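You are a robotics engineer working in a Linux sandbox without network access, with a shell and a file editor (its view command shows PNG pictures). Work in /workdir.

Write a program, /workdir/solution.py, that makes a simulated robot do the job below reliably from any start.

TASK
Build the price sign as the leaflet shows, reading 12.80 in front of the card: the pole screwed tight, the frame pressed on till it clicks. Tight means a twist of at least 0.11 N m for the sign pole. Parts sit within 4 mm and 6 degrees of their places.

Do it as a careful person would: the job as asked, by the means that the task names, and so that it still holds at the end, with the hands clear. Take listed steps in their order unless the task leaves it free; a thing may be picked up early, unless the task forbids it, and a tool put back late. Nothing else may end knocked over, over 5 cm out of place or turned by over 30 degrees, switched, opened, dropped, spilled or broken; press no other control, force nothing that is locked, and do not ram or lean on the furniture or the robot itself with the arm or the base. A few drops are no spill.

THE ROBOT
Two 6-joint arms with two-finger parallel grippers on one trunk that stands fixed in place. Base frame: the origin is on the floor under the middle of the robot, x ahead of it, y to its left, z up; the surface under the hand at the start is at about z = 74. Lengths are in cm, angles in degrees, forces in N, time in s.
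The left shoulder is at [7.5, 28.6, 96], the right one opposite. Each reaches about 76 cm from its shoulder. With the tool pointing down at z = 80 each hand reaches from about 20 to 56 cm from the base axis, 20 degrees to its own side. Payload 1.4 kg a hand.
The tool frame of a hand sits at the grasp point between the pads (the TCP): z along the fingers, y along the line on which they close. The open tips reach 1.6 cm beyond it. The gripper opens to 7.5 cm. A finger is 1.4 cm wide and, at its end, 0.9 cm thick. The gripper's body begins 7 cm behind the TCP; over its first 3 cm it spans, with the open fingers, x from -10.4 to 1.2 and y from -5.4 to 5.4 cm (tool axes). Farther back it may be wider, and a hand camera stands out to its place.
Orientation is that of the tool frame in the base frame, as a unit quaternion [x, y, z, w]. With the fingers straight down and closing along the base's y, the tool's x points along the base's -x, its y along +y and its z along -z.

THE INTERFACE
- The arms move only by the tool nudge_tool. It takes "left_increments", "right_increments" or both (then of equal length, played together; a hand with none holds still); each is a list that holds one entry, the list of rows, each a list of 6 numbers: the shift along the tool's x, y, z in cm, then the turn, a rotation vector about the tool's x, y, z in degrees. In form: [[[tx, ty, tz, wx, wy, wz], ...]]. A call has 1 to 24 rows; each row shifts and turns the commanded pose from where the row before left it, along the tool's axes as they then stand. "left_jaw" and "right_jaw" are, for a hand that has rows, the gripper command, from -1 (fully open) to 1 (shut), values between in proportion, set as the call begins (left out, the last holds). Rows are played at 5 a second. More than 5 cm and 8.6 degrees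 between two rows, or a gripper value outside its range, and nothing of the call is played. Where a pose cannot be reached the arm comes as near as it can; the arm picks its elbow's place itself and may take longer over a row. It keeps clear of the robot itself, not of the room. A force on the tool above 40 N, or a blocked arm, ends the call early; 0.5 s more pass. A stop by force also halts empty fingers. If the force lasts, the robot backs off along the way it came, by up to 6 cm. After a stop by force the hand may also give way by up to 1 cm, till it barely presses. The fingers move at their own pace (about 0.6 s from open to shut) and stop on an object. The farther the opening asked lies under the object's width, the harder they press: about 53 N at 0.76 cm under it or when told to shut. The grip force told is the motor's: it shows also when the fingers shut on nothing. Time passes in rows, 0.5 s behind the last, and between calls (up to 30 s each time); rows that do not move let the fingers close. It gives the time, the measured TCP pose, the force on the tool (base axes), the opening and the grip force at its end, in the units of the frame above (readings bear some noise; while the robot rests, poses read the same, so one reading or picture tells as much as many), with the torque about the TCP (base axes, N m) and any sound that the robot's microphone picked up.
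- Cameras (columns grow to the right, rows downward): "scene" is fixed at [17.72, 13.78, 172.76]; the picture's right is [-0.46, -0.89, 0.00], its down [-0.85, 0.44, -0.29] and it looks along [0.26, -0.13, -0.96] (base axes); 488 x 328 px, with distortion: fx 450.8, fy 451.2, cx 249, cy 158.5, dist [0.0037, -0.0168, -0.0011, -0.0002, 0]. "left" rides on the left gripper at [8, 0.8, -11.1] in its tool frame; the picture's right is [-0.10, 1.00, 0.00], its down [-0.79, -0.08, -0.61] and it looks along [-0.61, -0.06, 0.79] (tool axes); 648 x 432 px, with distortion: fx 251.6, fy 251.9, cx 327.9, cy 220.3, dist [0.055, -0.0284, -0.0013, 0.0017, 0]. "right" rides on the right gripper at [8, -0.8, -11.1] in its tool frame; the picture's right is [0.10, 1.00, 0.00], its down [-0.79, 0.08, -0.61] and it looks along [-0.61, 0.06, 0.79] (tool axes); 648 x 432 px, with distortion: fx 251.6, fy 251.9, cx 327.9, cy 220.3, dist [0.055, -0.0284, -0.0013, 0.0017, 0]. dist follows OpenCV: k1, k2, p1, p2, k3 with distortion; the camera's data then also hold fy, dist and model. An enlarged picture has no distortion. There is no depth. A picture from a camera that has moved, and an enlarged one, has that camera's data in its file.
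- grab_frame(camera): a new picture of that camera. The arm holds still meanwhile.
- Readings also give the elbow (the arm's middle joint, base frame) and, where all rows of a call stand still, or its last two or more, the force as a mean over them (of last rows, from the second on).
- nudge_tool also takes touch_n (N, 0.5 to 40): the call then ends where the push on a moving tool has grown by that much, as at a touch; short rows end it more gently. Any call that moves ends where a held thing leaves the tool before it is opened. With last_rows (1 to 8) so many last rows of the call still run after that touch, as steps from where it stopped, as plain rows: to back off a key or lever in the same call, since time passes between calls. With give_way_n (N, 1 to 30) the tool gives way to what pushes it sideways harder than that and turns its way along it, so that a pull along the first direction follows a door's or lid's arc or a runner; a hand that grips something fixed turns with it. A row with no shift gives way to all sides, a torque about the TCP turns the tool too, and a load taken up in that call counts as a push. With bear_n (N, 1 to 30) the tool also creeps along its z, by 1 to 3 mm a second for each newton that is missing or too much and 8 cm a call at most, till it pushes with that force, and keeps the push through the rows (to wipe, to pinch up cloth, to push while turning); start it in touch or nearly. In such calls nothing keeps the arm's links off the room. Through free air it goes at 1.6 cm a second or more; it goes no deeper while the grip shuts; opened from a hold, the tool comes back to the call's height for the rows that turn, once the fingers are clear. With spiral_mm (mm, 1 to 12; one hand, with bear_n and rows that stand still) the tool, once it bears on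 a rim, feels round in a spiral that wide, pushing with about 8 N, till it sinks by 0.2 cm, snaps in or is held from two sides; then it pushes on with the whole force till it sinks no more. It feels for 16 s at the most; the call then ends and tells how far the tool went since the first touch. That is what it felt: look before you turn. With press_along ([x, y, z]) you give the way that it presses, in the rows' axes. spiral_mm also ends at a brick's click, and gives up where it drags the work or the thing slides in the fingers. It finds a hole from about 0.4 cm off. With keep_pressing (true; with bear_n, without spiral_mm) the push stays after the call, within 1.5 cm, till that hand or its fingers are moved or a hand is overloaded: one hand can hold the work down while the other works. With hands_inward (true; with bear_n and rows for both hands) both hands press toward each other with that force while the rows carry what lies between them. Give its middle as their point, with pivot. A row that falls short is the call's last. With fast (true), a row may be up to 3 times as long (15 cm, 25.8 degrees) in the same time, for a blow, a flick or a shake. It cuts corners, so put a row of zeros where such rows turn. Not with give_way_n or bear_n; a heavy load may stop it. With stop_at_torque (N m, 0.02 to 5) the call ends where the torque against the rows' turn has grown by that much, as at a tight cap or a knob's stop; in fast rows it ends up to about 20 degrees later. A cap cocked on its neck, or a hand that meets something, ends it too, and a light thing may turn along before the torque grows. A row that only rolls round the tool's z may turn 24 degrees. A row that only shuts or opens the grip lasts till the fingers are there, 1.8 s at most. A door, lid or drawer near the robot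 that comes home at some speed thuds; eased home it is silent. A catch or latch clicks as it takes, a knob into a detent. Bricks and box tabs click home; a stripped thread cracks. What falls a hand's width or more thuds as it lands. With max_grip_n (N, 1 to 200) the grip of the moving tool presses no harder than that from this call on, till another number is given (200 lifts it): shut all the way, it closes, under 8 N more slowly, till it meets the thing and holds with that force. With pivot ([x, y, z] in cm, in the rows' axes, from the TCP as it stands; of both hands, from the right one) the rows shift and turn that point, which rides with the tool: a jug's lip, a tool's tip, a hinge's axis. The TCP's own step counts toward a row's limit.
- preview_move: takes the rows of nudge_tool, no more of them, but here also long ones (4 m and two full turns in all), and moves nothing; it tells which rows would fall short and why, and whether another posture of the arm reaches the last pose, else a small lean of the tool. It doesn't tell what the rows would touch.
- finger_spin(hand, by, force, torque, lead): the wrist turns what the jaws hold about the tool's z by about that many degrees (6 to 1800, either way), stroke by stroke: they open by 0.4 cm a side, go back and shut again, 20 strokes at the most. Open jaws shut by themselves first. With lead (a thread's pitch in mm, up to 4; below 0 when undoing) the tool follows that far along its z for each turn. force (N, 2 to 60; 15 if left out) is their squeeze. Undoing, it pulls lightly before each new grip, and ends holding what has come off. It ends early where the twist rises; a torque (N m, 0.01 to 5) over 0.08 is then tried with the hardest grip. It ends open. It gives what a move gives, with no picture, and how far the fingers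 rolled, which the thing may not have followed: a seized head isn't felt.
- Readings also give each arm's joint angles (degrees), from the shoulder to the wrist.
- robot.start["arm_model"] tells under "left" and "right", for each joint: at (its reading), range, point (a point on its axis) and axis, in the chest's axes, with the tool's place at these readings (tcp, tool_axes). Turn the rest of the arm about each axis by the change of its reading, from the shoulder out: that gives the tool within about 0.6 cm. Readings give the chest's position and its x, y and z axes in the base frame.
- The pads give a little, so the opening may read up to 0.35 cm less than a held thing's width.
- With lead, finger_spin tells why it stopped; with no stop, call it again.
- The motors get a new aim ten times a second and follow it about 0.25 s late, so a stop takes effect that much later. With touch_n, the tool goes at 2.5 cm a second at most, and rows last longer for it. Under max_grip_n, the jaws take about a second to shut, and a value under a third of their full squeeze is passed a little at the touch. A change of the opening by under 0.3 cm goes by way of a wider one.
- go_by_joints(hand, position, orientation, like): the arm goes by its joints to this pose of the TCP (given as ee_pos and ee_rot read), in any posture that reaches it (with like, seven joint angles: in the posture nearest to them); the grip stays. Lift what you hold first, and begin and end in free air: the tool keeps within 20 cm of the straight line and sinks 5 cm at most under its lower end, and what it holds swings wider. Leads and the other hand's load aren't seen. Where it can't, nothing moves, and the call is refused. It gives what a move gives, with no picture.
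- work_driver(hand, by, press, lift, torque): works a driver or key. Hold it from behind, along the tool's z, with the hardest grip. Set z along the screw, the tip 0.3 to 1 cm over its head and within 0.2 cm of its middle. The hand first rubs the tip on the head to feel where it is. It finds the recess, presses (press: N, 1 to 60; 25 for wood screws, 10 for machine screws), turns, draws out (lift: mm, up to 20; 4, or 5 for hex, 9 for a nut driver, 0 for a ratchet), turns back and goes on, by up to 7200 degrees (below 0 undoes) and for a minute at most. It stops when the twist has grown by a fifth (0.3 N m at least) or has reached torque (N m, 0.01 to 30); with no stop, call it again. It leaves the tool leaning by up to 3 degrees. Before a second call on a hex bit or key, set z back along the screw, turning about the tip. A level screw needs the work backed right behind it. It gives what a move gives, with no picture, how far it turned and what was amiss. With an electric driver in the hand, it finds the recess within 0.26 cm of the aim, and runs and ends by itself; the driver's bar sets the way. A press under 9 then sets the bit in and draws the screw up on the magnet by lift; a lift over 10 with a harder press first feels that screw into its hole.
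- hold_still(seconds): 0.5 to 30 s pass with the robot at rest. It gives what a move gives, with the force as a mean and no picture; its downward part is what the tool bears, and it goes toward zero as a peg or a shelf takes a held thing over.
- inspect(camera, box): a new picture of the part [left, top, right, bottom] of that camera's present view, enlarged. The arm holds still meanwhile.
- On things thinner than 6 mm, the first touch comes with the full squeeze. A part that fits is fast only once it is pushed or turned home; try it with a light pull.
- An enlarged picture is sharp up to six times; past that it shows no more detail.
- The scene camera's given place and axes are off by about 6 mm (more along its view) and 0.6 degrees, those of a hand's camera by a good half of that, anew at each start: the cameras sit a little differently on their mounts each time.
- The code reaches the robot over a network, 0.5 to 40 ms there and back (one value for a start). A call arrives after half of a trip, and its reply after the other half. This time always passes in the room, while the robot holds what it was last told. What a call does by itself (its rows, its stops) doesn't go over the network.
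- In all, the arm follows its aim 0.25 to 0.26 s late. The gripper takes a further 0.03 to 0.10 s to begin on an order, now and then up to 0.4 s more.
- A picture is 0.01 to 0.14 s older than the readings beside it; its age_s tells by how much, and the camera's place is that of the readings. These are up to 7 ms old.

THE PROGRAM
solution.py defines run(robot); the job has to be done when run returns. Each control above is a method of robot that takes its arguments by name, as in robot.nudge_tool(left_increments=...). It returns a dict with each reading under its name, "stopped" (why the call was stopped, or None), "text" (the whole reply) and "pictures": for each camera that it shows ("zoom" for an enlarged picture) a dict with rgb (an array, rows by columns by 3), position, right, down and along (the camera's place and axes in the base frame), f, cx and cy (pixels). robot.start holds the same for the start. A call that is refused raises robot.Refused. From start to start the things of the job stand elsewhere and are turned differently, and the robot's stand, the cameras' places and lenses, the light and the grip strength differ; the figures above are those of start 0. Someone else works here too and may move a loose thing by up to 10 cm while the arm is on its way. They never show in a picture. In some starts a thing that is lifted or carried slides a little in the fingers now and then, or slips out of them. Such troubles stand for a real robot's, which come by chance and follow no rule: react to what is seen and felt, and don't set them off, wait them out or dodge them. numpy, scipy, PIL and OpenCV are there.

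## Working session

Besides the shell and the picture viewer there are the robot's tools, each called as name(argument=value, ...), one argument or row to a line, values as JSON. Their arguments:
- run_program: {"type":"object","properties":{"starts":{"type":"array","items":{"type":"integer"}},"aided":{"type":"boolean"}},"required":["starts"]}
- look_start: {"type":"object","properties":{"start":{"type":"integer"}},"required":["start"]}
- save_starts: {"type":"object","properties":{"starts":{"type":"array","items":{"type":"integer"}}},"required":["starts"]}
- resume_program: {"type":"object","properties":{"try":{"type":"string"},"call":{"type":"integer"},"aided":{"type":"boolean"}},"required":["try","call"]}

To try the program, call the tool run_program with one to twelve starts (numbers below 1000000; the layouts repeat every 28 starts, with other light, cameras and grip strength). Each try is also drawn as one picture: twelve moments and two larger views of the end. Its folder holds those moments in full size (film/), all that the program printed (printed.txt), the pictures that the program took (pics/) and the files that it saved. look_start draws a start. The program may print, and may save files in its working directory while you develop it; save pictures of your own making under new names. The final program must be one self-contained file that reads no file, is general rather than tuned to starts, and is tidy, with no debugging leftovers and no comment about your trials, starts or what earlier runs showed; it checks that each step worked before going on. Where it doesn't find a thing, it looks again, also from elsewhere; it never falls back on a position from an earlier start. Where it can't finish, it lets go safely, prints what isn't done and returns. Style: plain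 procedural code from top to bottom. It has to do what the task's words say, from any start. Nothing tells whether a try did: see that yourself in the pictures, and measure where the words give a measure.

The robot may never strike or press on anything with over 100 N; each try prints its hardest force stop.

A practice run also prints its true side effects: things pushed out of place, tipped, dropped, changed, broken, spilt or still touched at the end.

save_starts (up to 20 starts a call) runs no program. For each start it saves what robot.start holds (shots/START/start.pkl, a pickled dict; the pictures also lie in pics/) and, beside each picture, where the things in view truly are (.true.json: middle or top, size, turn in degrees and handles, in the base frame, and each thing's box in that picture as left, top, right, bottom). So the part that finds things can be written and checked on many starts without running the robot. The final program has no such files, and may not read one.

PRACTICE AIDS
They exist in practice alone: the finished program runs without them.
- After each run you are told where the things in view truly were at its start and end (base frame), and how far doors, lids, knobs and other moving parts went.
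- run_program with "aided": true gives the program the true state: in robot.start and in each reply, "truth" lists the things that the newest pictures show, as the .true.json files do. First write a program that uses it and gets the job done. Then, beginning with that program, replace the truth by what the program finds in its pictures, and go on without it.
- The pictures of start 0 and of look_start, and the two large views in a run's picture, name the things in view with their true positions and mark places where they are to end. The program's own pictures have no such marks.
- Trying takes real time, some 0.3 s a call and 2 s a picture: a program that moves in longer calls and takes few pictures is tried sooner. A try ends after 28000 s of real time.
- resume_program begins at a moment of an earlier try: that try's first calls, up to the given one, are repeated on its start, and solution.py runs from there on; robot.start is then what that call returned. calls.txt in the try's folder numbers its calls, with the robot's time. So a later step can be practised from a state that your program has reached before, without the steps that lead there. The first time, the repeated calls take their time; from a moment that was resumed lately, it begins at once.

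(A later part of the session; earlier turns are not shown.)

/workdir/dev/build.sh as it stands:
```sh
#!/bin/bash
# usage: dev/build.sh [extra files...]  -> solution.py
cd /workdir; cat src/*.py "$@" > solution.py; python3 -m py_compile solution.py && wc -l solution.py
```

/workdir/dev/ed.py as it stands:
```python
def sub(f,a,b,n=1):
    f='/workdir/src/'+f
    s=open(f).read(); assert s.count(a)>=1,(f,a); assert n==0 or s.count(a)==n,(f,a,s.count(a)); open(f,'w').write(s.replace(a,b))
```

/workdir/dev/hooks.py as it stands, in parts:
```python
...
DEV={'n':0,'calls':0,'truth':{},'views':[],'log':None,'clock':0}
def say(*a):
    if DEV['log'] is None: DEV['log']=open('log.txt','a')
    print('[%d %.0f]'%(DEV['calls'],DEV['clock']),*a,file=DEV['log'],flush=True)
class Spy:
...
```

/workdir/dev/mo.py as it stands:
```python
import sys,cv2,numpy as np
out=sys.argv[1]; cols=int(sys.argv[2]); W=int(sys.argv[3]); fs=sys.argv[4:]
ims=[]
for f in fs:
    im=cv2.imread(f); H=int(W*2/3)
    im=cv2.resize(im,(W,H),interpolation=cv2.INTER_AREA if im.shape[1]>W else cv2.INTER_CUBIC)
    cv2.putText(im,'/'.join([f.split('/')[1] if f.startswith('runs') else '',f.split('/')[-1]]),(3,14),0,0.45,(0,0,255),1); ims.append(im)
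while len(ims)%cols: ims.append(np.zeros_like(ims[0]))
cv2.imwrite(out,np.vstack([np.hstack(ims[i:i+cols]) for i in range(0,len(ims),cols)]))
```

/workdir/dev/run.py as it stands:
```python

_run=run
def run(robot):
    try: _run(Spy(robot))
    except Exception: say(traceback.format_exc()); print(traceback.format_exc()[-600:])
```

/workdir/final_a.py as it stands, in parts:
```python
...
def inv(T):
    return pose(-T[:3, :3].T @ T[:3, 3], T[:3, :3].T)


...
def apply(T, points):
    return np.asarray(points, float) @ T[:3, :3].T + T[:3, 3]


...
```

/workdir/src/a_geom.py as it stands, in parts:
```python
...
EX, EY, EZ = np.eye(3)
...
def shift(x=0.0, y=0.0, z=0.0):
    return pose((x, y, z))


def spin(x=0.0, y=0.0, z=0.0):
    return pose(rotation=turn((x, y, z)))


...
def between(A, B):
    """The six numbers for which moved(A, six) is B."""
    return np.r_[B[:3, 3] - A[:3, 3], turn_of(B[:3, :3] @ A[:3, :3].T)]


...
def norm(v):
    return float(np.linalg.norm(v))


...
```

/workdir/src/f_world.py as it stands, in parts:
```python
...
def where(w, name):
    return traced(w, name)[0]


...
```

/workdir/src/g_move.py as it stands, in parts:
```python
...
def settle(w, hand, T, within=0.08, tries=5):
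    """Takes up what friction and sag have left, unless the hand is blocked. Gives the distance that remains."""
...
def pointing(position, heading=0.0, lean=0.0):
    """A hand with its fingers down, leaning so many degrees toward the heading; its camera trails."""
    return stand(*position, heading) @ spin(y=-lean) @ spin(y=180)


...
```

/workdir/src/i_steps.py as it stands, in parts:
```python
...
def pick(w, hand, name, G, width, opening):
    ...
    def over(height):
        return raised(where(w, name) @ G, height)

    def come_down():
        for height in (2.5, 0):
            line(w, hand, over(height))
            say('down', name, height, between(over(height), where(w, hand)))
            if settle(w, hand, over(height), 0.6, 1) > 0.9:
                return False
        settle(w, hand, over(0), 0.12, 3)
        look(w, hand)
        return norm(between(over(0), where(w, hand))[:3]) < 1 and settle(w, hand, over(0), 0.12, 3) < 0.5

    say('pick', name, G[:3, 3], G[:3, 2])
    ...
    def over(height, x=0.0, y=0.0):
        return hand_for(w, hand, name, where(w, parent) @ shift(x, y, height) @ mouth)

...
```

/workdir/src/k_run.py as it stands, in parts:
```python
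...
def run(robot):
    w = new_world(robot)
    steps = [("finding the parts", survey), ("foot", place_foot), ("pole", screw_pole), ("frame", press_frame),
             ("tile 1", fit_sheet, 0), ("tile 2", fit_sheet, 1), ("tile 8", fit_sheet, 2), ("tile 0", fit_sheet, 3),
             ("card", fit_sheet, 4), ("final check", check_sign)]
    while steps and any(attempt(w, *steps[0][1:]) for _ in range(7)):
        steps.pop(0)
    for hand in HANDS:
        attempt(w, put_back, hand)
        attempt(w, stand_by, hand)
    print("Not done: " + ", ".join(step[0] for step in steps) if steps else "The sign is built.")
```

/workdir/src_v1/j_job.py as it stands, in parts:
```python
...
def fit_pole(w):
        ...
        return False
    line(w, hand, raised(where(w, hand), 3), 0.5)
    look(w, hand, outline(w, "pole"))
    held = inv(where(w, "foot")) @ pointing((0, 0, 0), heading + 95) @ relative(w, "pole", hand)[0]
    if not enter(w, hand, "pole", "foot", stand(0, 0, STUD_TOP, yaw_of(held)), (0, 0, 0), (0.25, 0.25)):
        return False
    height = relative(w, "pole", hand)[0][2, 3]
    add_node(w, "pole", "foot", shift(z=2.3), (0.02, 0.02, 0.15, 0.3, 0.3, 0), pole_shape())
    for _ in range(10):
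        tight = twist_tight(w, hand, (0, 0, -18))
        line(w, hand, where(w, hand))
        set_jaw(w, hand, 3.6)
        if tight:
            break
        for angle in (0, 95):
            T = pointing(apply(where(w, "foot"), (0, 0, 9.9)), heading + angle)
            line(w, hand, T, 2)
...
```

View /workdir/runs/042_start137/film.png

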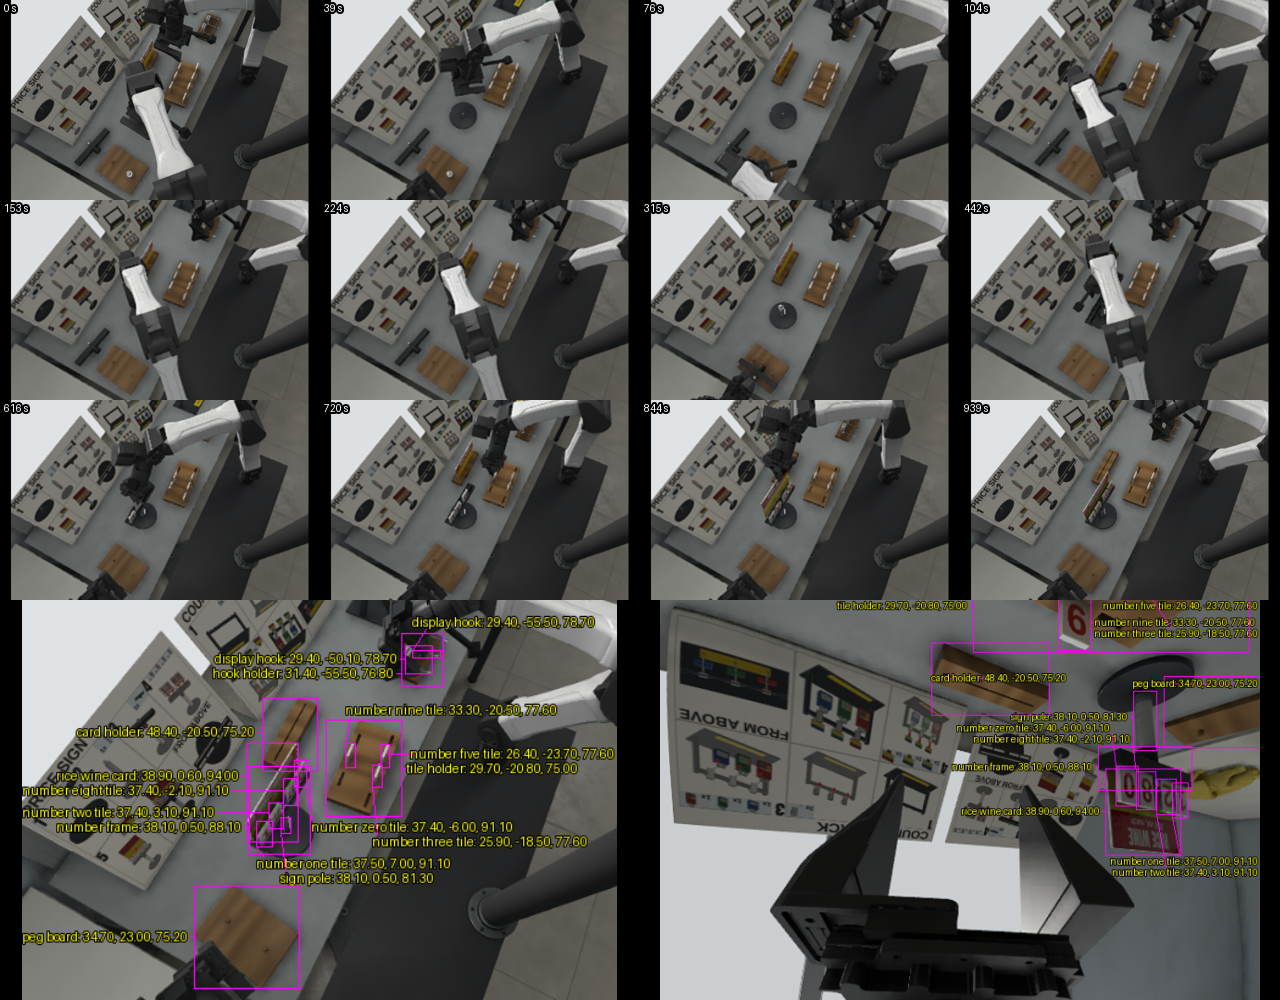

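```bash
cd /workdir && cat > dev/yawlog.py <<'EOF'

_keep=Spy.keep
def keep(s,x):
    _keep(s,x)
    if isinstance(x.get('truth'),list):
        now={t['name']:t for t in x['truth']}
        v=[('%.1f'%now[n]['yaw'] if n in now else '-') for n in ('sign foot','sign pole','number frame')]
        if v!=DEV.get('yaws') and v[1]!='-':
            DEV['yaws']=v; say('YAW foot pole frame',*v,'polez',now['sign pole']['centre'][2])
Spy.keep=keep
EOF
dev/build.sh dev/hooks.py dev/yawlog.py dev/run.py; python3 - <<'EOF'
import json,glob
f=glob.glob('/workdir/shots/0/**/*.true.json',recursive=True)[0]
d=json.load(open(f)); print(json.dumps(d)[:900])
EOF
```

```text
1877 solution.py
{"time_s": 0.0, "things": [{"name": "number one tile", "centre": [40.9, -19.6, 77.6], "size": [3.4, 0.6, 6.2], "yaw": -94.0, "tilt": 0, "foot_top_z": [74.5, 80.7], "box": [327, 127, 336, 138]}, {"name": "number two tile", "centre": [33.6, -21.7, 77.6], "size": [3.4, 0.6, 6.2], "yaw": -94.0, "tilt": 0, "foot_top_z": [74.5, 80.7], "box": [351, 146, 370, 160]}, {"name": "number eight tile", "centre": [34.7, -6.1, 77.6], "size": [3.4, 0.6, 6.2], "yaw": -94.0, "tilt": 0, "foot_top_z": [74.5, 80.7], "box": [288, 174, 305, 188]}, {"name": "number zero tile", "centre": [41.7, -9.3, 77.6], "size": [3.4, 0.6, 6.2], "yaw": -94.0, "tilt": 0, "foot_top_z": [74.5, 80.7], "box": [286, 140, 302, 154]}, {"name": "rice wine card", "centre": [48.8, -16.7, 80.5], "size": [16.4, 0.3, 12.0], "yaw": -94.0, "tilt": 1, "foot_top_z": [74.5, 86.5], "box": [275, 81, 344, 122]}, {"name": "sign pole", "centre": [35.7
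```

run_program(
  starts=[125,130,131,133,143,146],
  aided=true,
)

```text
start 125: the program ran to its end; ended at 963 s after 746 calls; force stops 0; side effects: none; picture: runs/044_start125/film.png
truly, at the start (base frame, cm): number one tile middle [43.3, -15.0, 77.6], turned -98.0 degrees; number two tile middle [35.9, -16.6, 77.6], turned -98.0 degrees; number eight tile middle [38.0, -1.1, 77.6], turned -98.0 degrees; number zero tile middle [44.8, -4.7, 77.6], turned -98.0 degrees; rice wine card middle [54.2, -2.1, 80.5], turned -97.0 degrees; sign pole middle [40.2, 28.2, 80.4], turned -76.0 degrees; number frame middle [58.0, 34.2, 75.5], turned -83.0 degrees; number five tile middle [36.6, -11.4, 77.6], turned -98.0 degrees; number three tile middle [37.3, -6.3, 77.6], turned -98.0 degrees; number nine tile middle [44.1, -9.8, 77.6], turned -98.0 degrees; tile holder middle [40.5, -9.3, 75.0], turned -98.0 degrees; folded t-shirt middle [29.0, 72.0, 77.1], turned -89.0 degrees; folded t-shirt middle [30.0, 72.4, 75.0], turned -91.0 degrees; sign foot middle [43.1, 10.5, 75.6], turned -90.0 degrees; card holder middle [54.3, -2.1, 75.2], turned -97.0 degrees; display hook middle [34.4, -40.1, 78.7], turned -90.0 degrees
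truly, at the end (base frame, cm): number one tile middle [40.4, 20.4, 91.1], turned -90.0 degrees; number two tile middle [40.5, 16.6, 91.1], turned -91.0 degrees; number eight tile middle [40.5, 11.3, 91.1], turned -90.0 degrees; number zero tile middle [40.5, 7.3, 91.1], turned -90.0 degrees; rice wine card middle [42.2, 13.9, 94.0], turned -90.0 degrees; sign pole middle [41.2, 13.9, 81.3], turned -4.0 degrees; number frame middle [41.2, 13.9, 88.1], turned -90.0 degrees; number five tile middle [36.4, -11.4, 77.6], turned -97.0 degrees; number three tile middle [37.0, -6.3, 77.6], turned -97.0 degrees; number nine tile middle [43.9, -9.8, 77.6], turned -97.0 degrees; tile holder middle [40.3, -9.3, 75.0], turned -97.0 degrees; display hook middle [34.4, -40.1, 78.7], turned -90.0 degrees; peg board middle [45.1, 28.8, 75.2], turned -74.0 degrees; folded t-shirt middle [29.0, 72.0, 77.1], turned -89.0 degrees; display hook middle [34.4, -45.5, 78.7], turned -90.0 degrees; folded t-shirt middle [30.0, 72.4, 75.0], turned -91.0 degrees
The sign is built.

start 130: the program ran to its end; ended at 788 s after 626 calls; force stops 0; side effects: none; picture: runs/044_start130/film.png
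truly, at the start (base frame, cm): number one tile middle [48.4, -10.0, 77.6], turned -91.0 degrees; number two tile middle [41.1, -12.4, 77.6], turned -91.0 degrees; number eight tile middle [41.5, 3.2, 77.6], turned -91.0 degrees; number zero tile middle [48.6, 0.4, 77.6], turned -91.0 degrees; rice wine card middle [61.1, -11.7, 80.5], turned -108.0 degrees; sign pole middle [51.2, 36.8, 80.4], turned -119.0 degrees; number frame middle [59.5, 32.2, 78.2], turned -119.0 degrees; display hook middle [44.4, -45.9, 78.7], turned -90.0 degrees; display hook middle [44.4, -40.5, 78.7], turned -90.0 degrees; display hook middle [44.4, -35.1, 78.7], turned -90.0 degrees; chalk box middle [42.6, -58.5, 79.3], turned -95.0 degrees; hook holder middle [46.4, -40.5, 76.8], turned -90.0 degrees; paper clip box middle [43.6, -67.5, 78.4], turned -87.0 degrees; folded t-shirt middle [39.0, 77.0, 77.1], turned -89.0 degrees; folded t-shirt middle [40.0, 77.5, 75.0], turned -91.0 degrees; peg board middle [55.6, 34.4, 75.2], turned -119.0 degrees
truly, at the end (base frame, cm): number one tile middle [35.8, 26.5, 91.1], turned -91.0 degrees; number two tile middle [35.7, 22.6, 91.1], turned -91.0 degrees; number eight tile middle [35.7, 17.4, 91.1], turned -92.0 degrees; number zero tile middle [35.6, 13.4, 91.1], turned -92.0 degrees; rice wine card middle [37.0, 19.9, 94.0], turned -91.0 degrees; sign pole middle [36.4, 20.0, 81.3], turned -137.0 degrees; number frame middle [36.4, 20.0, 88.1], turned -91.0 degrees; number five tile middle [41.2, -7.2, 77.6], turned -91.0 degrees; number three tile middle [41.3, -2.1, 77.6], turned -91.0 degrees; number nine tile middle [48.5, -4.8, 77.6], turned -91.0 degrees; tile holder middle [44.9, -4.7, 75.0], turned -91.0 degrees; folded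 t-shirt middle [39.0, 77.0, 77.1], turned -89.0 degrees; display hook middle [44.4, -35.1, 78.7], turned -90.0 degrees; folded t-shirt middle [40.0, 77.5, 75.0], turned -91.0 degrees; display hook middle [44.4, -40.5, 78.7], turned -90.0 degrees; peg board middle [55.5, 34.4, 75.2], turned -119.0 degrees
The sign is built.

start 131: the program ran to its end; ended at 638 s after 516 calls; force stops 0; side effects: none; picture: runs/044_start131/film.png
truly, at the start (base frame, cm): number one tile middle [37.1, -22.3, 77.6], turned -78.0 degrees; number two tile middle [30.6, -26.4, 77.6], turned -78.0 degrees; number eight tile middle [27.4, -11.1, 77.6], turned -78.0 degrees; number zero tile middle [35.0, -12.2, 77.6], turned -78.0 degrees; rice wine card middle [50.1, -8.4, 80.5], turned -89.0 degrees; sign pole middle [30.3, 25.4, 80.4], turned -95.0 degrees; number frame middle [45.7, 26.1, 77.0], turned -26.0 degrees; number nine tile middle [36.0, -17.2, 77.6], turned -78.0 degrees; number five tile middle [29.5, -21.3, 77.6], turned -78.0 degrees; number three tile middle [28.4, -16.2, 77.6], turned -78.0 degrees; tile holder middle [32.5, -18.0, 75.0], turned -78.0 degrees; sign foot middle [38.1, 5.5, 75.6], turned -90.0 degrees; peg board middle [35.3, 25.0, 75.2], turned -95.0 degrees; card holder middle [50.2, -8.4, 75.2], turned -89.0 degrees; display hook middle [29.4, -45.1, 78.7], turned -90.0 degrees; display hook middle [29.4, -50.5, 78.7], turned -90.0 degrees
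truly, at the end (base frame, cm): number one tile middle [37.3, 12.0, 91.1], turned -90.0 degrees; number two tile middle [37.4, 8.2, 91.1], turned -89.0 degrees; number eight tile middle [37.5, 2.9, 91.1], turned -89.0 degrees; number zero tile middle [37.6, -1.0, 91.1], turned -89.0 degrees; rice wine card middle [39.0, 5.6, 94.0], turned -89.0 degrees; sign pole middle [38.1, 5.6, 81.3], turned -26.0 degrees; number frame middle [38.1, 5.6, 88.1], turned -89.0 degrees; number five tile middle [29.6, -21.3, 77.6], turned -77.0 degrees; number nine tile middle [36.1, -17.2, 77.6], turned -77.0 degrees; number three tile middle [28.5, -16.2, 77.6], turned -77.0 degrees; tile holder middle [32.6, -17.9, 75.0], turned -77.0 degrees; display hook middle [29.4, -45.1, 78.7], turned -90.0 degrees; peg board middle [35.3, 25.0, 75.2], turned -95.0 degrees; display hook middle [29.4, -50.5, 78.7], turned -90.0 degrees; hook holder middle [31.4, -50.5, 76.8], turned -90.0 degrees; display hook middle [29.4, -55.9, 78.7], turned -90.0 degrees
The sign is built.

start 133: the program ran to its end; ended at 661 s after 525 calls; force stops 0; side effects: none; picture: runs/044_start133/film.png
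truly, at the start (base frame, cm): number one tile middle [29.8, -25.3, 77.6], turned -95.0 degrees; number two tile middle [22.4, -27.3, 77.6], turned -95.0 degrees; number eight tile middle [23.6, -11.8, 77.6], turned -95.0 degrees; number zero tile middle [30.6, -14.9, 77.6], turned -95.0 degrees; rice wine card middle [42.9, -20.4, 80.5], turned -102.0 degrees; sign pole middle [22.2, 17.4, 80.4], turned -90.0 degrees; number frame middle [31.7, 17.4, 78.2], turned -90.0 degrees; number nine tile middle [30.2, -20.1, 77.6], turned -95.0 degrees; sign foot middle [33.1, 0.5, 75.6], turned -90.0 degrees; card holder middle [43.0, -20.4, 75.2], turned -102.0 degrees; number five tile middle [22.8, -22.2, 77.6], turned -95.0 degrees; tile holder middle [26.6, -19.8, 75.0], turned -95.0 degrees; peg board middle [27.2, 17.4, 75.2], turned -90.0 degrees; number three tile middle [23.2, -17.0, 77.6], turned -95.0 degrees; display hook middle [24.4, -50.1, 78.7], turned -90.0 degrees; leaflet middle [61.7, -41.5, 87.3], turned -90.0 degrees
truly, at the end (base frame, cm): number one tile middle [32.2, 7.1, 91.1], turned -89.0 degrees; number two tile middle [32.3, 3.2, 91.1], turned -90.0 degrees; number eight tile middle [32.3, -2.1, 91.1], turned -90.0 degrees; number zero tile middle [32.4, -6.0, 91.1], turned -90.0 degrees; rice wine card middle [34.3, 0.6, 94.0], turned -89.0 degrees; sign pole middle [33.1, 0.6, 81.3], turned 38.0 degrees; number frame middle [33.1, 0.6, 88.1], turned -89.0 degrees; number nine tile middle [30.2, -20.1, 77.6], turned -94.0 degrees; number five tile middle [22.8, -22.2, 77.6], turned -94.0 degrees; display hook middle [24.4, -50.1, 78.7], turned -90.0 degrees; tile holder middle [26.6, -19.8, 75.0], turned -94.0 degrees; number three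 tile middle [23.2, -17.0, 77.6], turned -94.0 degrees; card holder middle [43.0, -20.4, 75.2], turned -102.0 degrees; peg board middle [27.2, 17.4, 75.2], turned -90.0 degrees; display hook middle [24.4, -55.5, 78.7], turned -90.0 degrees; hook holder middle [26.4, -55.5, 76.8], turned -90.0 degrees
The sign is built.

start 143: the program ran to its end; ended at 685 s after 539 calls; force stops 0; side effects: none; picture: runs/044_start143/film.png
truly, at the start (base frame, cm): number one tile middle [42.5, -18.4, 77.6], turned -120.0 degrees; number two tile middle [34.9, -17.0, 77.6], turned -120.0 degrees; number eight tile middle [42.8, -3.5, 77.6], turned -120.0 degrees; number zero tile middle [47.7, -9.4, 77.6], turned -120.0 degrees; rice wine card middle [57.7, -16.8, 80.5], turned -100.0 degrees; sign pole middle [44.4, 27.7, 80.4], turned -91.0 degrees; number frame middle [57.0, 27.4, 78.2], turned -127.0 degrees; number five tile middle [37.6, -12.5, 77.6], turned -120.0 degrees; number three tile middle [40.2, -8.0, 77.6], turned -120.0 degrees; sign foot middle [48.1, 10.5, 75.6], turned -90.0 degrees; number nine tile middle [45.1, -13.9, 77.6], turned -120.0 degrees; tile holder middle [42.0, -12.1, 75.0], turned -120.0 degrees; peg board middle [49.4, 27.6, 75.2], turned -91.0 degrees; display hook middle [39.4, -40.1, 78.7], turned -90.0 degrees; card holder middle [57.8, -16.8, 75.2], turned -100.0 degrees; display hook middle [39.4, -45.5, 78.7], turned -90.0 degrees
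truly, at the end (base frame, cm): number one tile middle [37.5, 19.1, 91.1], turned -89.0 degrees; number two tile middle [37.5, 15.2, 91.1], turned -90.0 degrees; number eight tile middle [37.6, 9.9, 91.1], turned -90.0 degrees; number zero tile middle [37.6, 6.0, 91.1], turned -89.0 degrees; rice wine card middle [39.5, 12.5, 94.0], turned -89.0 degrees; sign pole middle [38.3, 12.5, 81.3], turned -19.0 degrees; number frame middle [38.3, 12.5, 88.1], turned -89.0 degrees; number five tile middle [37.5, -12.5, 77.6], turned -120.0 degrees; number nine tile middle [45.0, -13.9, 77.6], turned -120.0 degrees; number three tile middle [40.1, -8.0, 77.6], turned -120.0 degrees; tile holder middle [41.9, -12.1, 75.0], turned -120.0 degrees; display hook middle [39.4, -40.1, 78.7], turned -90.0 degrees; display hook middle [39.4, -45.5, 78.7], turned -90.0 degrees; folded t-shirt middle [34.0, 72.0, 77.1], turned -89.0 degrees; peg board middle [49.4, 27.7, 75.2], turned -91.0 degrees; card holder middle [57.7, -16.8, 75.2], turned -100.0 degrees
The sign is built.

start 146: the program ran to its end; ended at 810 s after 585 calls; force stops 0; side effects: none; picture: runs/044_start146/film.png
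truly, at the start (base frame, cm): number one tile middle [53.3, -18.7, 77.6], turned -94.0 degrees; number two tile middle [45.9, -20.8, 77.6], turned -94.0 degrees; number eight tile middle [47.1, -5.2, 77.6], turned -94.0 degrees; number zero tile middle [54.1, -8.4, 77.6], turned -94.0 degrees; rice wine card middle [62.7, -12.7, 80.5], turned -84.0 degrees; sign pole middle [41.8, 24.7, 80.4], turned -103.0 degrees; number frame middle [57.4, 20.5, 76.4], turned -170.0 degrees; display hook middle [44.5, -55.9, 78.7], turned -90.0 degrees; display hook middle [44.4, -50.5, 78.7], turned -90.0 degrees; display hook middle [44.4, -45.1, 78.7], turned -90.0 degrees; hook holder middle [46.4, -50.5, 76.8], turned -90.0 degrees; chalk box middle [42.6, -68.5, 79.3], turned -95.0 degrees; folded t-shirt middle [39.0, 67.0, 77.1], turned -89.0 degrees; paper clip box middle [43.6, -77.5, 78.4], turned -87.0 degrees; folded t-shirt middle [40.0, 67.5, 75.0], turned -91.0 degrees; peg board middle [46.7, 23.6, 75.2], turned -103.0 degrees
truly, at the end (base frame, cm): number one tile middle [40.7, 16.2, 91.1], turned -88.0 degrees; number two tile middle [40.9, 12.4, 91.1], turned -89.0 degrees; number eight tile middle [41.0, 7.1, 91.1], turned -88.0 degrees; number zero tile middle [41.1, 3.2, 91.1], turned -90.0 degrees; rice wine card middle [42.9, 9.7, 94.0], turned -89.0 degrees; sign pole middle [41.6, 9.7, 81.3], turned 3.0 degrees; number frame middle [41.6, 9.7, 88.1], turned -89.0 degrees; number five tile middle [46.3, -15.6, 77.6], turned -94.0 degrees; number three tile middle [46.7, -10.4, 77.6], turned -94.0 degrees; tile holder middle [50.1, -13.3, 75.0], turned -94.0 degrees; number nine tile middle [53.7, -13.5, 77.6], turned -94.0 degrees; display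 hook middle [44.4, -45.1, 78.7], turned -90.0 degrees; folded t-shirt middle [39.0, 67.0, 77.1], turned -89.0 degrees; peg board middle [46.7, 23.6, 75.2], turned -103.0 degrees; folded t-shirt middle [40.0, 67.5, 75.0], turned -91.0 degrees; display hook middle [44.4, -50.5, 78.7], turned -90.0 degrees
The sign is built.
```

```bash
cd /workdir && cp final_a.py solution.py; for d in runs/044_*; do echo "== $d"; awk '/twist/{p=1} p' $d/log.txt | grep -E "YAW|twist|STEP (screw|press|check)|stroke" | sed -E 's/^\[([0-9]+) [0-9]+\] +/\1:/; s/YAW foot pole frame//; s/polez//' | awk '/twist|STEP|stroke/{printf "%s | ",substr($0,1,40); next} {k=$2" "$3; if(k!=last) printf "%s f%s p%s z%s | ",$1,$2,$3,$5; last=k}' | cut -c1-1500; echo; done; python3 dev/ev.py 044
```

```text
== runs/044_start125
180:twist 0.34 | 181: f-91.0 p-4.0 z81.3 | 186:STEP screw_pole True | 207:STEP press_frame False | 231:STEP press_frame False | 259:STEP press_frame False | 286:STEP press_frame False | 315:STEP press_frame False | 334:STEP press_frame False | 419:stroke [-0.35  0.  ] | 421: f-90.0 p-4.0 z81.3 | 423: f-91.0 p-4.0 z81.3 | 424: f-90.0 p-4.0 z81.3 | 429:STEP press_frame True | 430: f- p-4.0 z81.3 | 431: f-90.0 p-4.0 z81.3 | 470: f-91.0 p-4.0 z81.3 | 515: f- p-4.0 z81.3 | 516: f-91.0 p-4.0 z81.3 | 530: f- p-4.0 z81.3 | 534: f-91.0 p-4.0 z81.3 | 679: f- p-4.0 z81.3 | 680: f-91.0 p-4.0 z81.3 | 741: f- p-4.0 z81.3 | 746:STEP check_sign True | 

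== runs/044_start130
238:twist 0.34 | 244:STEP screw_pole True | 270: f-86.0 p-137.0 z81.3 | 320:stroke [-0.23  0.  ] | 330:STEP press_frame True | 332: f- p-137.0 z81.3 | 345: f-86.0 p-137.0 z81.3 | 350: f- p-137.0 z81.3 | 354: f-86.0 p-137.0 z81.3 | 391: f- p-137.0 z81.3 | 411: f-86.0 p-137.0 z81.3 | 562: f- p-137.0 z81.3 | 584: f-86.0 p-137.0 z81.3 | 621: f- p-137.0 z81.3 | 626:STEP check_sign True | 

== runs/044_start131
155:twist 0.49 | 161:STEP screw_pole True | 188: f-90.0 p-27.0 z81.3 | 217:STEP press_frame True | 219: f- p-27.0 z81.3 | 220: f-90.0 p-27.0 z81.3 | 273: f- p-27.0 z81.3 | 293: f-90.0 p-26.0 z81.3 | 373: f-89.0 p-26.0 z81.3 | 420: f-90.0 p-26.0 z81.3 | 421: f-89.0 p-26.0 z81.3 | 511: f- p-26.0 z81.3 | 516:STEP check_sign True | 

== runs/044_start133
161:twist 0.33 | 167:STEP screw_pole True | 190: f-89.0 p38.0 z81.3 | 218:STEP press_frame True | 220: f- p38.0 z81.3 | 221: f-89.0 p38.0 z81.3 | 286: f- p38.0 z81.3 | 305: f-89.0 p38.0 z81.3 | 519: f- p38.0 z81.3 | 525:STEP check_sign True | 

== runs/044_start143
184:twist 0.43 | 190:STEP screw_pole True | 215: f-90.0 p-19.0 z81.3 | 260:stroke [-0.24  0.  ] | 270:STEP press_frame True | 271: f- p-19.0 z81.3 | 272: f-90.0 p-19.0 z81.3 | 289: f- p-19.0 z81.3 | 290: f-90.0 p-19.0 z81.3 | 478: f- p-19.0 z81.3 | 497: f-90.0 p-19.0 z81.3 | 534: f- p-19.0 z81.3 | 539:STEP check_sign True | 

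== runs/044_start146
178:twist 0.35 | 184:STEP screw_pole True | 204: f-87.0 p3.0 z81.3 | 294:stroke [75.4  64.62 53.85 43.08 32.3 | 310:STEP press_frame True | 312: f- p3.0 z81.3 | 313: f-87.0 p3.0 z81.3 | 366: f- p3.0 z81.3 | 367: f-87.0 p3.0 z81.3 | 529: f- p3.0 z81.3 | 548: f-87.0 p3.0 z81.3 | 580: f- p3.0 z81.3 | 585:STEP check_sign True | 

125 | spot -2 4; tw 0.34; @194 FIND AGAIN frame frame; @207 pressframe:FAIL; @218 FIND AGAIN frame frame; @231 pressframe:FAIL; @246 FIND AGAIN frame frame; @259 pressframe:FAIL; @273 FIND AGAIN frame frame; @286 pressframe:FAIL; @315 refit board 0.81 0.0 -0.6 0.0 -0.0 0.0 1.9; @315 pressframe:FAIL; @334 DROPPED frame {'left': 0.01, 'right': 7.52} [43.97 26.82 81.38]; @334 pressframe:FAIL; @334 FIND AGAIN frame frame; @514 s0 x2; @542 grip tile 3 0.71 0.1 0.0 0.7 0.3 4.2 -0.2
130 | spot -16 4; tw 0.34; @244 screwpole x3
131 | tw 0.49; @300 grip tile 3 0.61 0.1 0.0 0.8 -0.2 1.2 0.4; @510 s4 x2
133 | tw 0.33; @518 s4 x2
143 | spot -10 2; tw 0.43; @355 grip tile 3 0.6 0.1 0.0 0.4 0.2 1.2 -0.2
146 | spot -12 4; tw 0.35; @217 grip frame 0.76 -0.0 0.3 0.1 8.9 -0.1 1.1; @248 grip frame 0.74 0.0 -0.3 0.1 5.8 -0.1 -0.1; @310 pressframe x2; @500 grip tile 4 0.53 -0.1 0.0 -0.0 -0.0 1.4 -0.6
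```

```bash
cd /workdir && cat dev/seg.sh; dev/seg.sh 044 125 186 345 'try |coarse|YAW' 190
```

```text
#!/bin/bash
# dev/seg.sh run start from to [exclude-regex] [width]
awk -v a=$3 -v b=$4 '{c=substr($1,2)+0} c>=a&&c<=b' /workdir/runs/$1_start$2/log.txt | grep -v -E -e "${5:-try |coarse}" | sed 's/^\[\([0-9]*\) [0-9]*\] */\1 /; s/tile[0-9]=[0-9.]* //g; s/ [0-9.]*s$//' | tr -s ' ' | sed 's/\[ /[/g; s/ \]/]/g; s/\([ =\[-]\)0\./\1./g' | cut -c1-${6:-120}
186 obs 39 r f1228 foot=.79 frame=.81 board=.78 pole=.64
186 in place pole ['0.71 .83', '0.64 .75']
186 STEP screw_pole True
186 pick frame [4.5 -.9 3.5] [.5 .87 -.]
191 obs 40 l f252 foot=.90 frame=.56 board=.85 pole=.75 rack=.93 easel=.89 card=.63
191 REFIT frame .56 .61 [-.01 -.03 -. -. .08 -.12]
194 obs 41 l f509 foot=.91 frame=.56 board=.76
194 REFIT frame .56 .55 [-.01 -.03 -. -. . -.02]
194 in place frame ['0.56 .56', '0.56 .56']
194 FIND AGAIN frame frame
197 obs 42 l f252 board=.70 easel=.87 card=.49
200 obs 43 l f252 frame=.81 board=.72 easel=.88 card=.67
203 obs 44 l f252 frame=.82 board=.71 easel=.94
207 obs 45 l f252 frame=.83 board=.70
207 STEP press_frame False
207 pick frame [4.5 -.9 3.5] [.5 .87 -.]
210 obs 46 l f252 foot=.90 frame=.61 board=.87 pole=.75 rack=.92 easel=.91 card=.68
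214 obs 47 l f504 foot=.92 frame=.60 board=.77
214 REFIT frame .60 .60 [.02 .03 .01 -. -.02 .06]
214 in place frame ['0.61 .61', '0.60 .60']
215 down frame 2.5 [-.02 -.05 .17 .08 -.24 -.16]
216 down frame 0 [.23 -.03 1.79 .1 -.71 -.02]
218 FIND AGAIN frame frame
221 obs 48 l f252 board=.69 easel=.88 card=.49
224 obs 49 l f252 frame=.81 board=.71 easel=.87 card=.67
227 obs 50 l f252 frame=.82 board=.71 easel=.94
231 obs 51 l f252 frame=.83 board=.69
231 STEP press_frame False
231 pick frame [-4.5 -.9 3.5] [-.5 .87 -.]
234 obs 52 l f252 frame=.75 board=.86
237 obs 53 l f514 frame=.72
237 in place frame ['0.75 .75', '0.72 .72']
238 down frame 2.5 [.16 -.01 .71 -.1 -1. .15]
240 down frame 0 [.01 .01 .1 .08 .12 .07]
242 obs 54 l f252 frame=.72 board=.86
246 FIND AGAIN frame frame
249 obs 55 l f252 board=.69 easel=.87 card=.56
252 obs 56 l f252 frame=.81 board=.72 easel=.88 card=.76
255 obs 57 l f252 frame=.82 board=.72 easel=.94
259 obs 58 l f252 frame=.83 board=.70
259 STEP press_frame False
259 pick frame [4.5 -.9 3.5] [.26 .97 -.]
262 obs 59 l f252 foot=.89 frame=.62 board=.86 pole=.74 rack=.94 easel=.92
269 obs 60 l f465 foot=.97 frame=.60 board=.72
269 in place frame ['0.62 .62', '0.60 .60']
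270 down frame 2.5 [-.16 -.07 -.33 -.09 .48 .]
271 down frame 0 [.15 .04 1.36 -.07 -.16 .19]
273 FIND AGAIN frame frame
276 obs 61 l f252 board=.69 easel=.88 card=.51
279 obs 62 l f252 frame=.81 board=.72 easel=.88 card=.66
282 obs 63 l f252 frame=.83 board=.72 easel=.93
286 obs 64 l f252 frame=.83 board=.69
286 STEP press_frame False
286 pick frame [-4.5 -.9 3.5] [. 1. -.]
289 obs 65 l f252 foot=.92 frame=.54 board=.91
289 REFIT frame .54 .54 [-.01 .05 .01 .06 -. .02]
293 obs 66 l f489 foot=.98 frame=.59 board=.85
293 REFIT frame .59 .59 [.04 .03 .02 .08 .01 -.1]
293 in place frame ['0.54 .54', '0.59 .59']
294 down frame 2.5 [.28 -.02 .8 -.23 -.51 -.13]
296 down frame 0 [-.12 -.02 -.04 -.06 -.35 .03]
299 obs 67 l f252 frame=.62 board=.92
301 gap frame 2.04
304 obs 68 l f252 foot=.97 frame=.77 board=.90
308 obs 69 l f252 foot=.83 frame=.66 board=.82 pole=.68 easel=.84 card=.47
315 obs 70 l f252 foot=.85 frame=.61 board=.36 pole=.67 easel=.81 card=.57
315 REFIT board .36 .81 [.04 -.58 . -. . 1.95]
315 STEP press_frame False
315 pick frame [-. -1.71 6.14] [. .85 -.53]
320 obs 71 l f252 foot=.94 frame=.62 board=.74
321 obs 72 l f606 frame=.64 board=.74
321 in place frame ['0.62 .62', '0.64 .64']
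322 down frame 2.5 [.1 .05 -.08 -.36 -.4 -.09]
323 down frame 0 [.07 .01 -.14 -.39 -.23 -.14]
328 obs 73 l f252 frame=.68 board=.74
331 gap frame 1.19
334 obs 74 l f252 foot=.94 frame=.05 board=.67
334 DROPPED frame {'left': .01, 'right': 7.52} [43.97 26.82 81.38]
334 STEP press_frame False
334 FIND AGAIN frame frame
338 obs 75 l f252 foot=.89 board=.66 pole=.74 rack=.90 easel=.88 card=.81
341 obs 76 l f252 foot=.90 frame=.69 board=.76 pole=.74 rack=.92 easel=.88 card=.82
344 obs 77 l f252 foot=.90 frame=.71 board=.76 pole=.72 rack=.90 easel=.85 card=.80
```

```bash
cd /workdir && d=runs/044_start125; python3 dev/mo.py /tmp/m.png 3 520 $d/o046.jpg $d/o052.jpg $d/o054.jpg $d/o059.jpg $d/o067.jpg $d/o073.jpg; python3 - <<'EOF'
import json,glob
for s in (2,6,13,22,25):
    seen={}
    for f in glob.glob(f'/workdir/shots/{s}/**/*.true.json',recursive=True):
        for t in json.load(open(f))['things']:
            if t['name'] in('leaflet','number frame','sign foot'): seen[(t['name'],tuple(t['centre']))]=t
    for t in seen.values(): print(s,t['name'],t['centre'],t['size'],t['yaw'],t['tilt'],t['foot_top_z'])
EOF
```

```text
2 number frame [43.3, 29.9, 76.6] [17.6, 3.0, 6.1] 135.0 80 [73.6, 79.6]
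2 sign foot [38.1, 10.5, 75.6] [12.0, 12.0, 3.2] -90.0 0 [74.0, 77.2]
2 leaflet [66.0, 17.6, 87.3] [42.0, 19.3, 26.5] -88.0 0 [74.0, 100.5]
6 number frame [57.4, 20.4, 76.4] [17.6, 3.0, 6.1] -170.0 88 [73.9, 78.9]
6 sign foot [53.1, 5.5, 75.6] [12.0, 12.0, 3.2] -90.0 0 [74.0, 77.2]
13 number frame [58.0, 34.2, 75.5] [17.6, 3.0, 6.1] -84.0 90 [74.0, 77.0]
13 sign foot [43.1, 10.5, 75.6] [12.0, 12.0, 3.2] -90.0 0 [74.0, 77.2]
22 number frame [47.5, 14.4, 76.5] [17.6, 3.0, 6.1] 115.0 81 [73.6, 79.4]
22 sign foot [38.1, 0.5, 75.6] [12.0, 12.0, 3.2] -90.0 0 [74.0, 77.2]
25 number frame [49.3, 21.7, 75.5] [17.6, 3.0, 6.1] -101.0 90 [74.0, 77.0]
25 sign foot [38.1, 0.5, 75.6] [12.0, 12.0, 3.2] -90.0 0 [74.0, 77.2]
```

View /tmp/m.png

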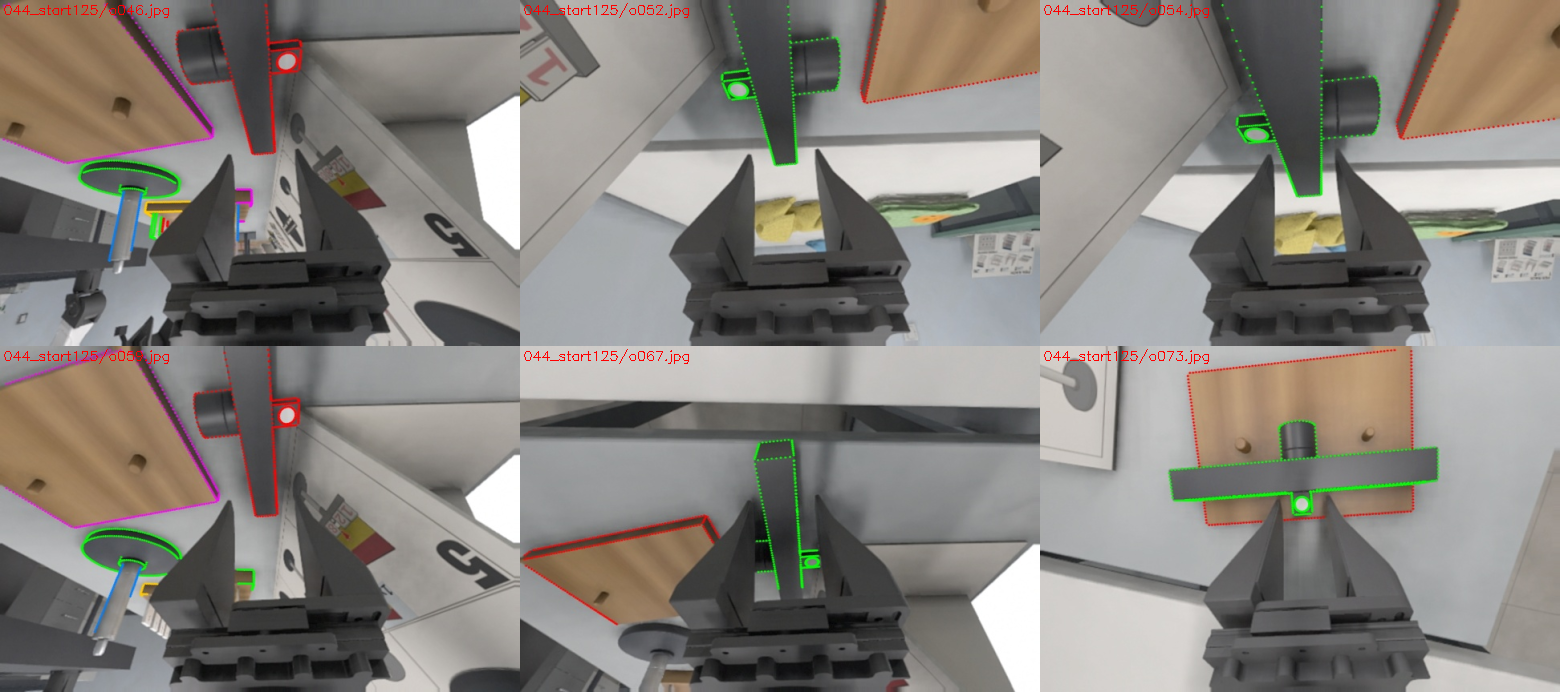

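```bash
cd /workdir && ls runs/044_start125/pics | head -12; python3 - <<'EOF'
import json,glob,pickle,numpy as np
np.set_printoptions(precision=2,suppress=True,linewidth=200)
import final_a as S
L={}
for f in glob.glob('/workdir/runs/*_start125/pics/*.true.json')+glob.glob('/workdir/runs/*_start13/pics/*.true.json'):
    for t in json.load(open(f))['things']:
        if t['name']=='leaflet': L[tuple(t['centre'])]=t
for t in L.values(): print(t)
for k in (46,47,52,53,54,59,60,65,66,67):
    v=pickle.load(open(f'/workdir/runs/044_start125/v{k:03d}.pkl','rb'))
    P={n:v['cam']@T for n,T in v['poses'].items()}
    print(k,'hand',P['left'][:3,3],P['left'][:3,2],'frame',S.apply(P['frame'],[0,0,3.5]),'hand in frame',(S.inv(P['frame'])@P['left'])[:3,3],'foot',P['foot'][:3,3])
EOF
grep -l . runs/0[34]*_start{13,41,69,97,125}/log.txt 2>/dev/null; for r in 032:69 036:97; do python3 dev/ev.py ${r%:*} ${r#*:} 2>&1 | tail -1; done
```

```text
000_left.json
000_left.png
000_right.json
000_right.png
000_scene.json
000_scene.png
001_zoom.json
001_zoom.png
002_zoom.json
002_zoom.png
007_left.json
007_left.png
46 hand [57.73 28.25 80.65] [ 0.07 -0.5  -0.87] frame [57.15 32.96 75.52] hand in frame [ 4.75 -5.12  3.63] foot [39.7  12.57 74.04]
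47 hand [57.64 28.43 80.72] [ 0.07 -0.5  -0.87] frame [57.16 32.97 75.52] hand in frame [ 4.57 -5.19  3.55] foot [39.7  12.57 74.04]
52 hand [56.61 37.03 79.89] [-0.06  0.49 -0.87] frame [57.14 32.95 75.53] hand in frame [-4.11 -4.37  3.47] foot [39.69 12.57 74.04]
53 hand [56.66 37.35 81.04] [-0.04  0.49 -0.87] frame [57.14 32.95 75.54] hand in frame [-4.43 -5.51  3.56] foot [39.69 12.57 74.04]
54 hand [56.72 37.52 76.61] [-0.04  0.5  -0.87] frame [57.15 32.95 75.53] hand in frame [-4.59 -1.09  3.58] foot [39.69 12.57 74.04]
59 hand [57.58 28.36 80.62] [ 0.04 -0.26 -0.97] frame [57.16 32.96 75.52] hand in frame [ 4.63 -5.09  3.5 ] foot [39.69 12.57 74.05]
60 hand [57.46 28.49 80.53] [ 0.04 -0.26 -0.97] frame [57.16 32.96 75.54] hand in frame [ 4.49 -4.99  3.39] foot [39.69 12.56 74.05]
65 hand [56.72 37.14 80.68] [ 0.01 -0.   -1.  ] frame [57.14 32.96 75.52] hand in frame [-4.19 -5.16  3.61] foot [39.68 12.56 74.05]
66 hand [56.74 37.41 81.13] [ 0.02 -0.   -1.  ] frame [57.14 32.98 75.54] hand in frame [-4.45 -5.59  3.66] foot [39.68 12.56 74.05]
67 hand [56.72 37.45 76.44] [ 0.02 -0.   -1.  ] frame [57.14 32.98 75.53] hand in frame [-4.49 -0.91  3.58] foot [39.68 12.56 74.05]
runs/036_start97/log.txt
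runs/040_start97/log.txt
runs/044_start125/log.txt
FileNotFoundError: [Errno 2] No such file or directory: '/workdir/runs/032_start69/log.txt'
97 | spot -2 4; tw 0.36; @194 FIND AGAIN frame frame; @207 pressframe:FAIL; @242 pressframe:FAIL; @452 s1 x2; @532 s2 x2; @608 refit easel 0.82 -0.4 0.1 -0.0 -0.0 -0.0 0.5
```

```bash
cd /workdir && for f in runs/036_start97 runs/040_start97 runs/037_start109 runs/038_start109 runs/039_start* runs/040_start*; do x=$(grep -E "pick frame \[ ?-?4\.5" $f/log.txt | sed -E 's/ +/ /g' | tr '\n' ';'); [ -n "$x" ] && echo "$f $x" | cut -c1-300; done; diff <(sed -n '/^def lay_on_board/,/^def bar_grips/p' src_v5/j_job.py) <(sed -n '/^def lay_on_board/,/^def bar_grips/p' src/j_job.py); sed -n 1,40p dev/t42.py
```

```text
runs/036_start97 [178 300] pick frame [ 4.5 -0.6 3.5] [ 0.5 0.87 -0. ];[207 339] pick frame [-4.5 -0.6 3.5] [-0.5 0.87 -0. ];
runs/040_start97 [220 355] pick frame [ 4.5 -0.9 3.5] [ 0.5 0.87 -0. ];[249 396] pick frame [-4.5 -0.9 3.5] [ 0. 1. -0.];[292 457] pick frame [-4.5 -0.9 3.5] [ 0. 1. -0.];
runs/037_start109 [183 277] pick frame [-4.5 -0.6 3.5] [-0.5 0.87 -0. ];[253 362] pick frame [-4.5 -0.6 3.5] [-0.5 0.87 -0. ];
runs/038_start109 [168 266] pick frame [-4.5 -0.6 3.5] [-0.5 0.87 -0. ];
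runs/039_start105 [199 311] pick frame [4.5 0.9 3.5] [ 0.5 -0.87 -0. ];[230 357] pick frame [4.5 0.9 3.5] [ 0. -1. -0.];[264 391] pick frame [4.5 0.9 3.5] [ 0. -1. -0.];[295 422] pick frame [4.5 0.9 3.5] [ 0.5 -0.87 -0. ];
runs/039_start84 [238 354] pick frame [4.5 0.9 3.5] [-0.5 -0.87 -0. ];
runs/040_start109 [169 275] pick frame [ 4.5 -0.9 3.5] [ 0.5 0.87 -0. ];[217 333] pick frame [ 4.5 -0.9 3.5] [ 0.5 0.87 -0. ];
runs/040_start97 [220 355] pick frame [ 4.5 -0.9 3.5] [ 0.5 0.87 -0. ];[249 396] pick frame [-4.5 -0.9 3.5] [ 0. 1. -0.];[292 457] pick frame [-4.5 -0.9 3.5] [ 0. 1. -0.];
2,7c2,15
<     """Lays the lying frame along the peg board, where the hand can get at its decimal point."""
<     down = -90 * np.sign(where(w, "frame")[2, 1])
<     grips = [(shift(0, 0, 3.5) @ spin(x=down) @ pointing((x, 0, 0.6), heading, lean), lean / 60)
<              for x in (-4.5, 4.5) for heading in (0, 180) for lean in (0, 15, 30)]
<     ends = [([where(w, "board") @ spin(z=yaw) @ shift(0, 2.7 * np.sign(down), BOARD[2] + 1.5) @ spin(x=-down)
<               @ shift(z=-3.5)], 0) for yaw in (90, -90)]
---
>     """Lays the fallen frame on its side on the peg board, where the hand can get at its decimal point.
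>     It is taken by its bar, or by its socket if that points up."""
>     down, overturned = -90 * np.sign(where(w, "frame")[2, 1]), where(w, "frame")[2, 2] < -0.4
>     if overturned:
>         grips = [(shift(0, 0, 1.2) @ spin(x=down) @ pointing((0, 0, 0.5), -down, lean), 0)
>                  for lean in (-20, -10, 0, 10)]
>     else:
>         grips = [(shift(0, 0, 3.5) @ spin(x=down) @ pointing((x, 0, 0.9), heading, lean), lean / 60)
>                  for x in (-4.5, 4.5) for heading in (0, 180) for lean in (0, 15, 30)]
>     ends = []
>     for yaw, aside, handicap in ((90, 2.2, 0), (-90, 2.2, 0), (0, 0, 1), (180, 0, 1)):
>         trial, place = copy_of(w), where(w, "board") @ spin(z=yaw) @ shift(0, aside * np.sign(down), BOARD[2] + 1.5)
>         set_down(trial, "frame", place @ spin(x=-down) @ shift(z=-3))
>         ends.append(([where(trial, "frame")], handicap + min(choose_for_frame(trial, hand)[0], 15)))
9c17
<     if pick(w, hand, "frame", G, 2.0, 4.5) and lift(w, hand, "frame"):
---
>     if pick(w, hand, "frame", G, 2.5 if overturned else 2.0, 4.5) and lift(w, hand, "frame"):
exec(open('/workdir/dev/lib.py').read())
ims=[]
for n in (9,12,20,23):
    v=loadv('/workdir/runs/035_start86/v%03d.pkl'%n)
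    T=v['poses']['frame']; print((v['cam']@T)[:3].round(2))
    ims.append(crop({'view':v,'T':T,'others':[]},frame_shape(),size=(640,430)))
contact_sheet('/workdir/dev/a.png',ims)
```

```bash
cd /workdir && cp -r src src_v7 && python3 - <<'EOF'
import sys; sys.path.insert(0,'dev')
from ed import sub
sub('j_job.py','''    It is taken by its bar, or by its socket if that points up."""''','''    It is taken by its socket if that points up, else by its bar, rather by the half away from the leaflet."""''')
sub('j_job.py','''        grips = [(shift(0, 0, 3.5) @ spin(x=down) @ pointing((x, 0, 0.9), heading, lean), lean / 60)
                 for x in (-4.5, 4.5) for heading in (0, 180) for lean in (0, 15, 30)]''','''        toward_leaflet = where(w, "frame")[:3, 0] @ (EX - EY)
        grips = [(shift(0, 0, 3.5) @ spin(x=down) @ pointing((x, 0, 0.9), heading, lean),
                  lean / 60 + max(0, 0.4 * x * toward_leaflet))
                 for x in (-4.5, 4.5) for heading in (0, 180) for lean in (0, 15, 30)]''')
sub('i_steps.py','''        return norm(between(over(0), where(w, hand))[:3]) < 1 and settle(w, hand, over(0), 0.12, 3) < 0.5
''','''        if norm(between(over(0), where(w, hand))[:3]) > 1:
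            return False
        return settle(w, hand, over(0), 0.12, 3) < 0.5 or settle(w, hand, over(0), 0.3, 3) < 0.5
''')
sub('k_run.py','for _ in range(7)','for _ in range(10)')
EOF
dev/build.sh dev/hooks.py dev/run.py
```

```text
1871 solution.py
```

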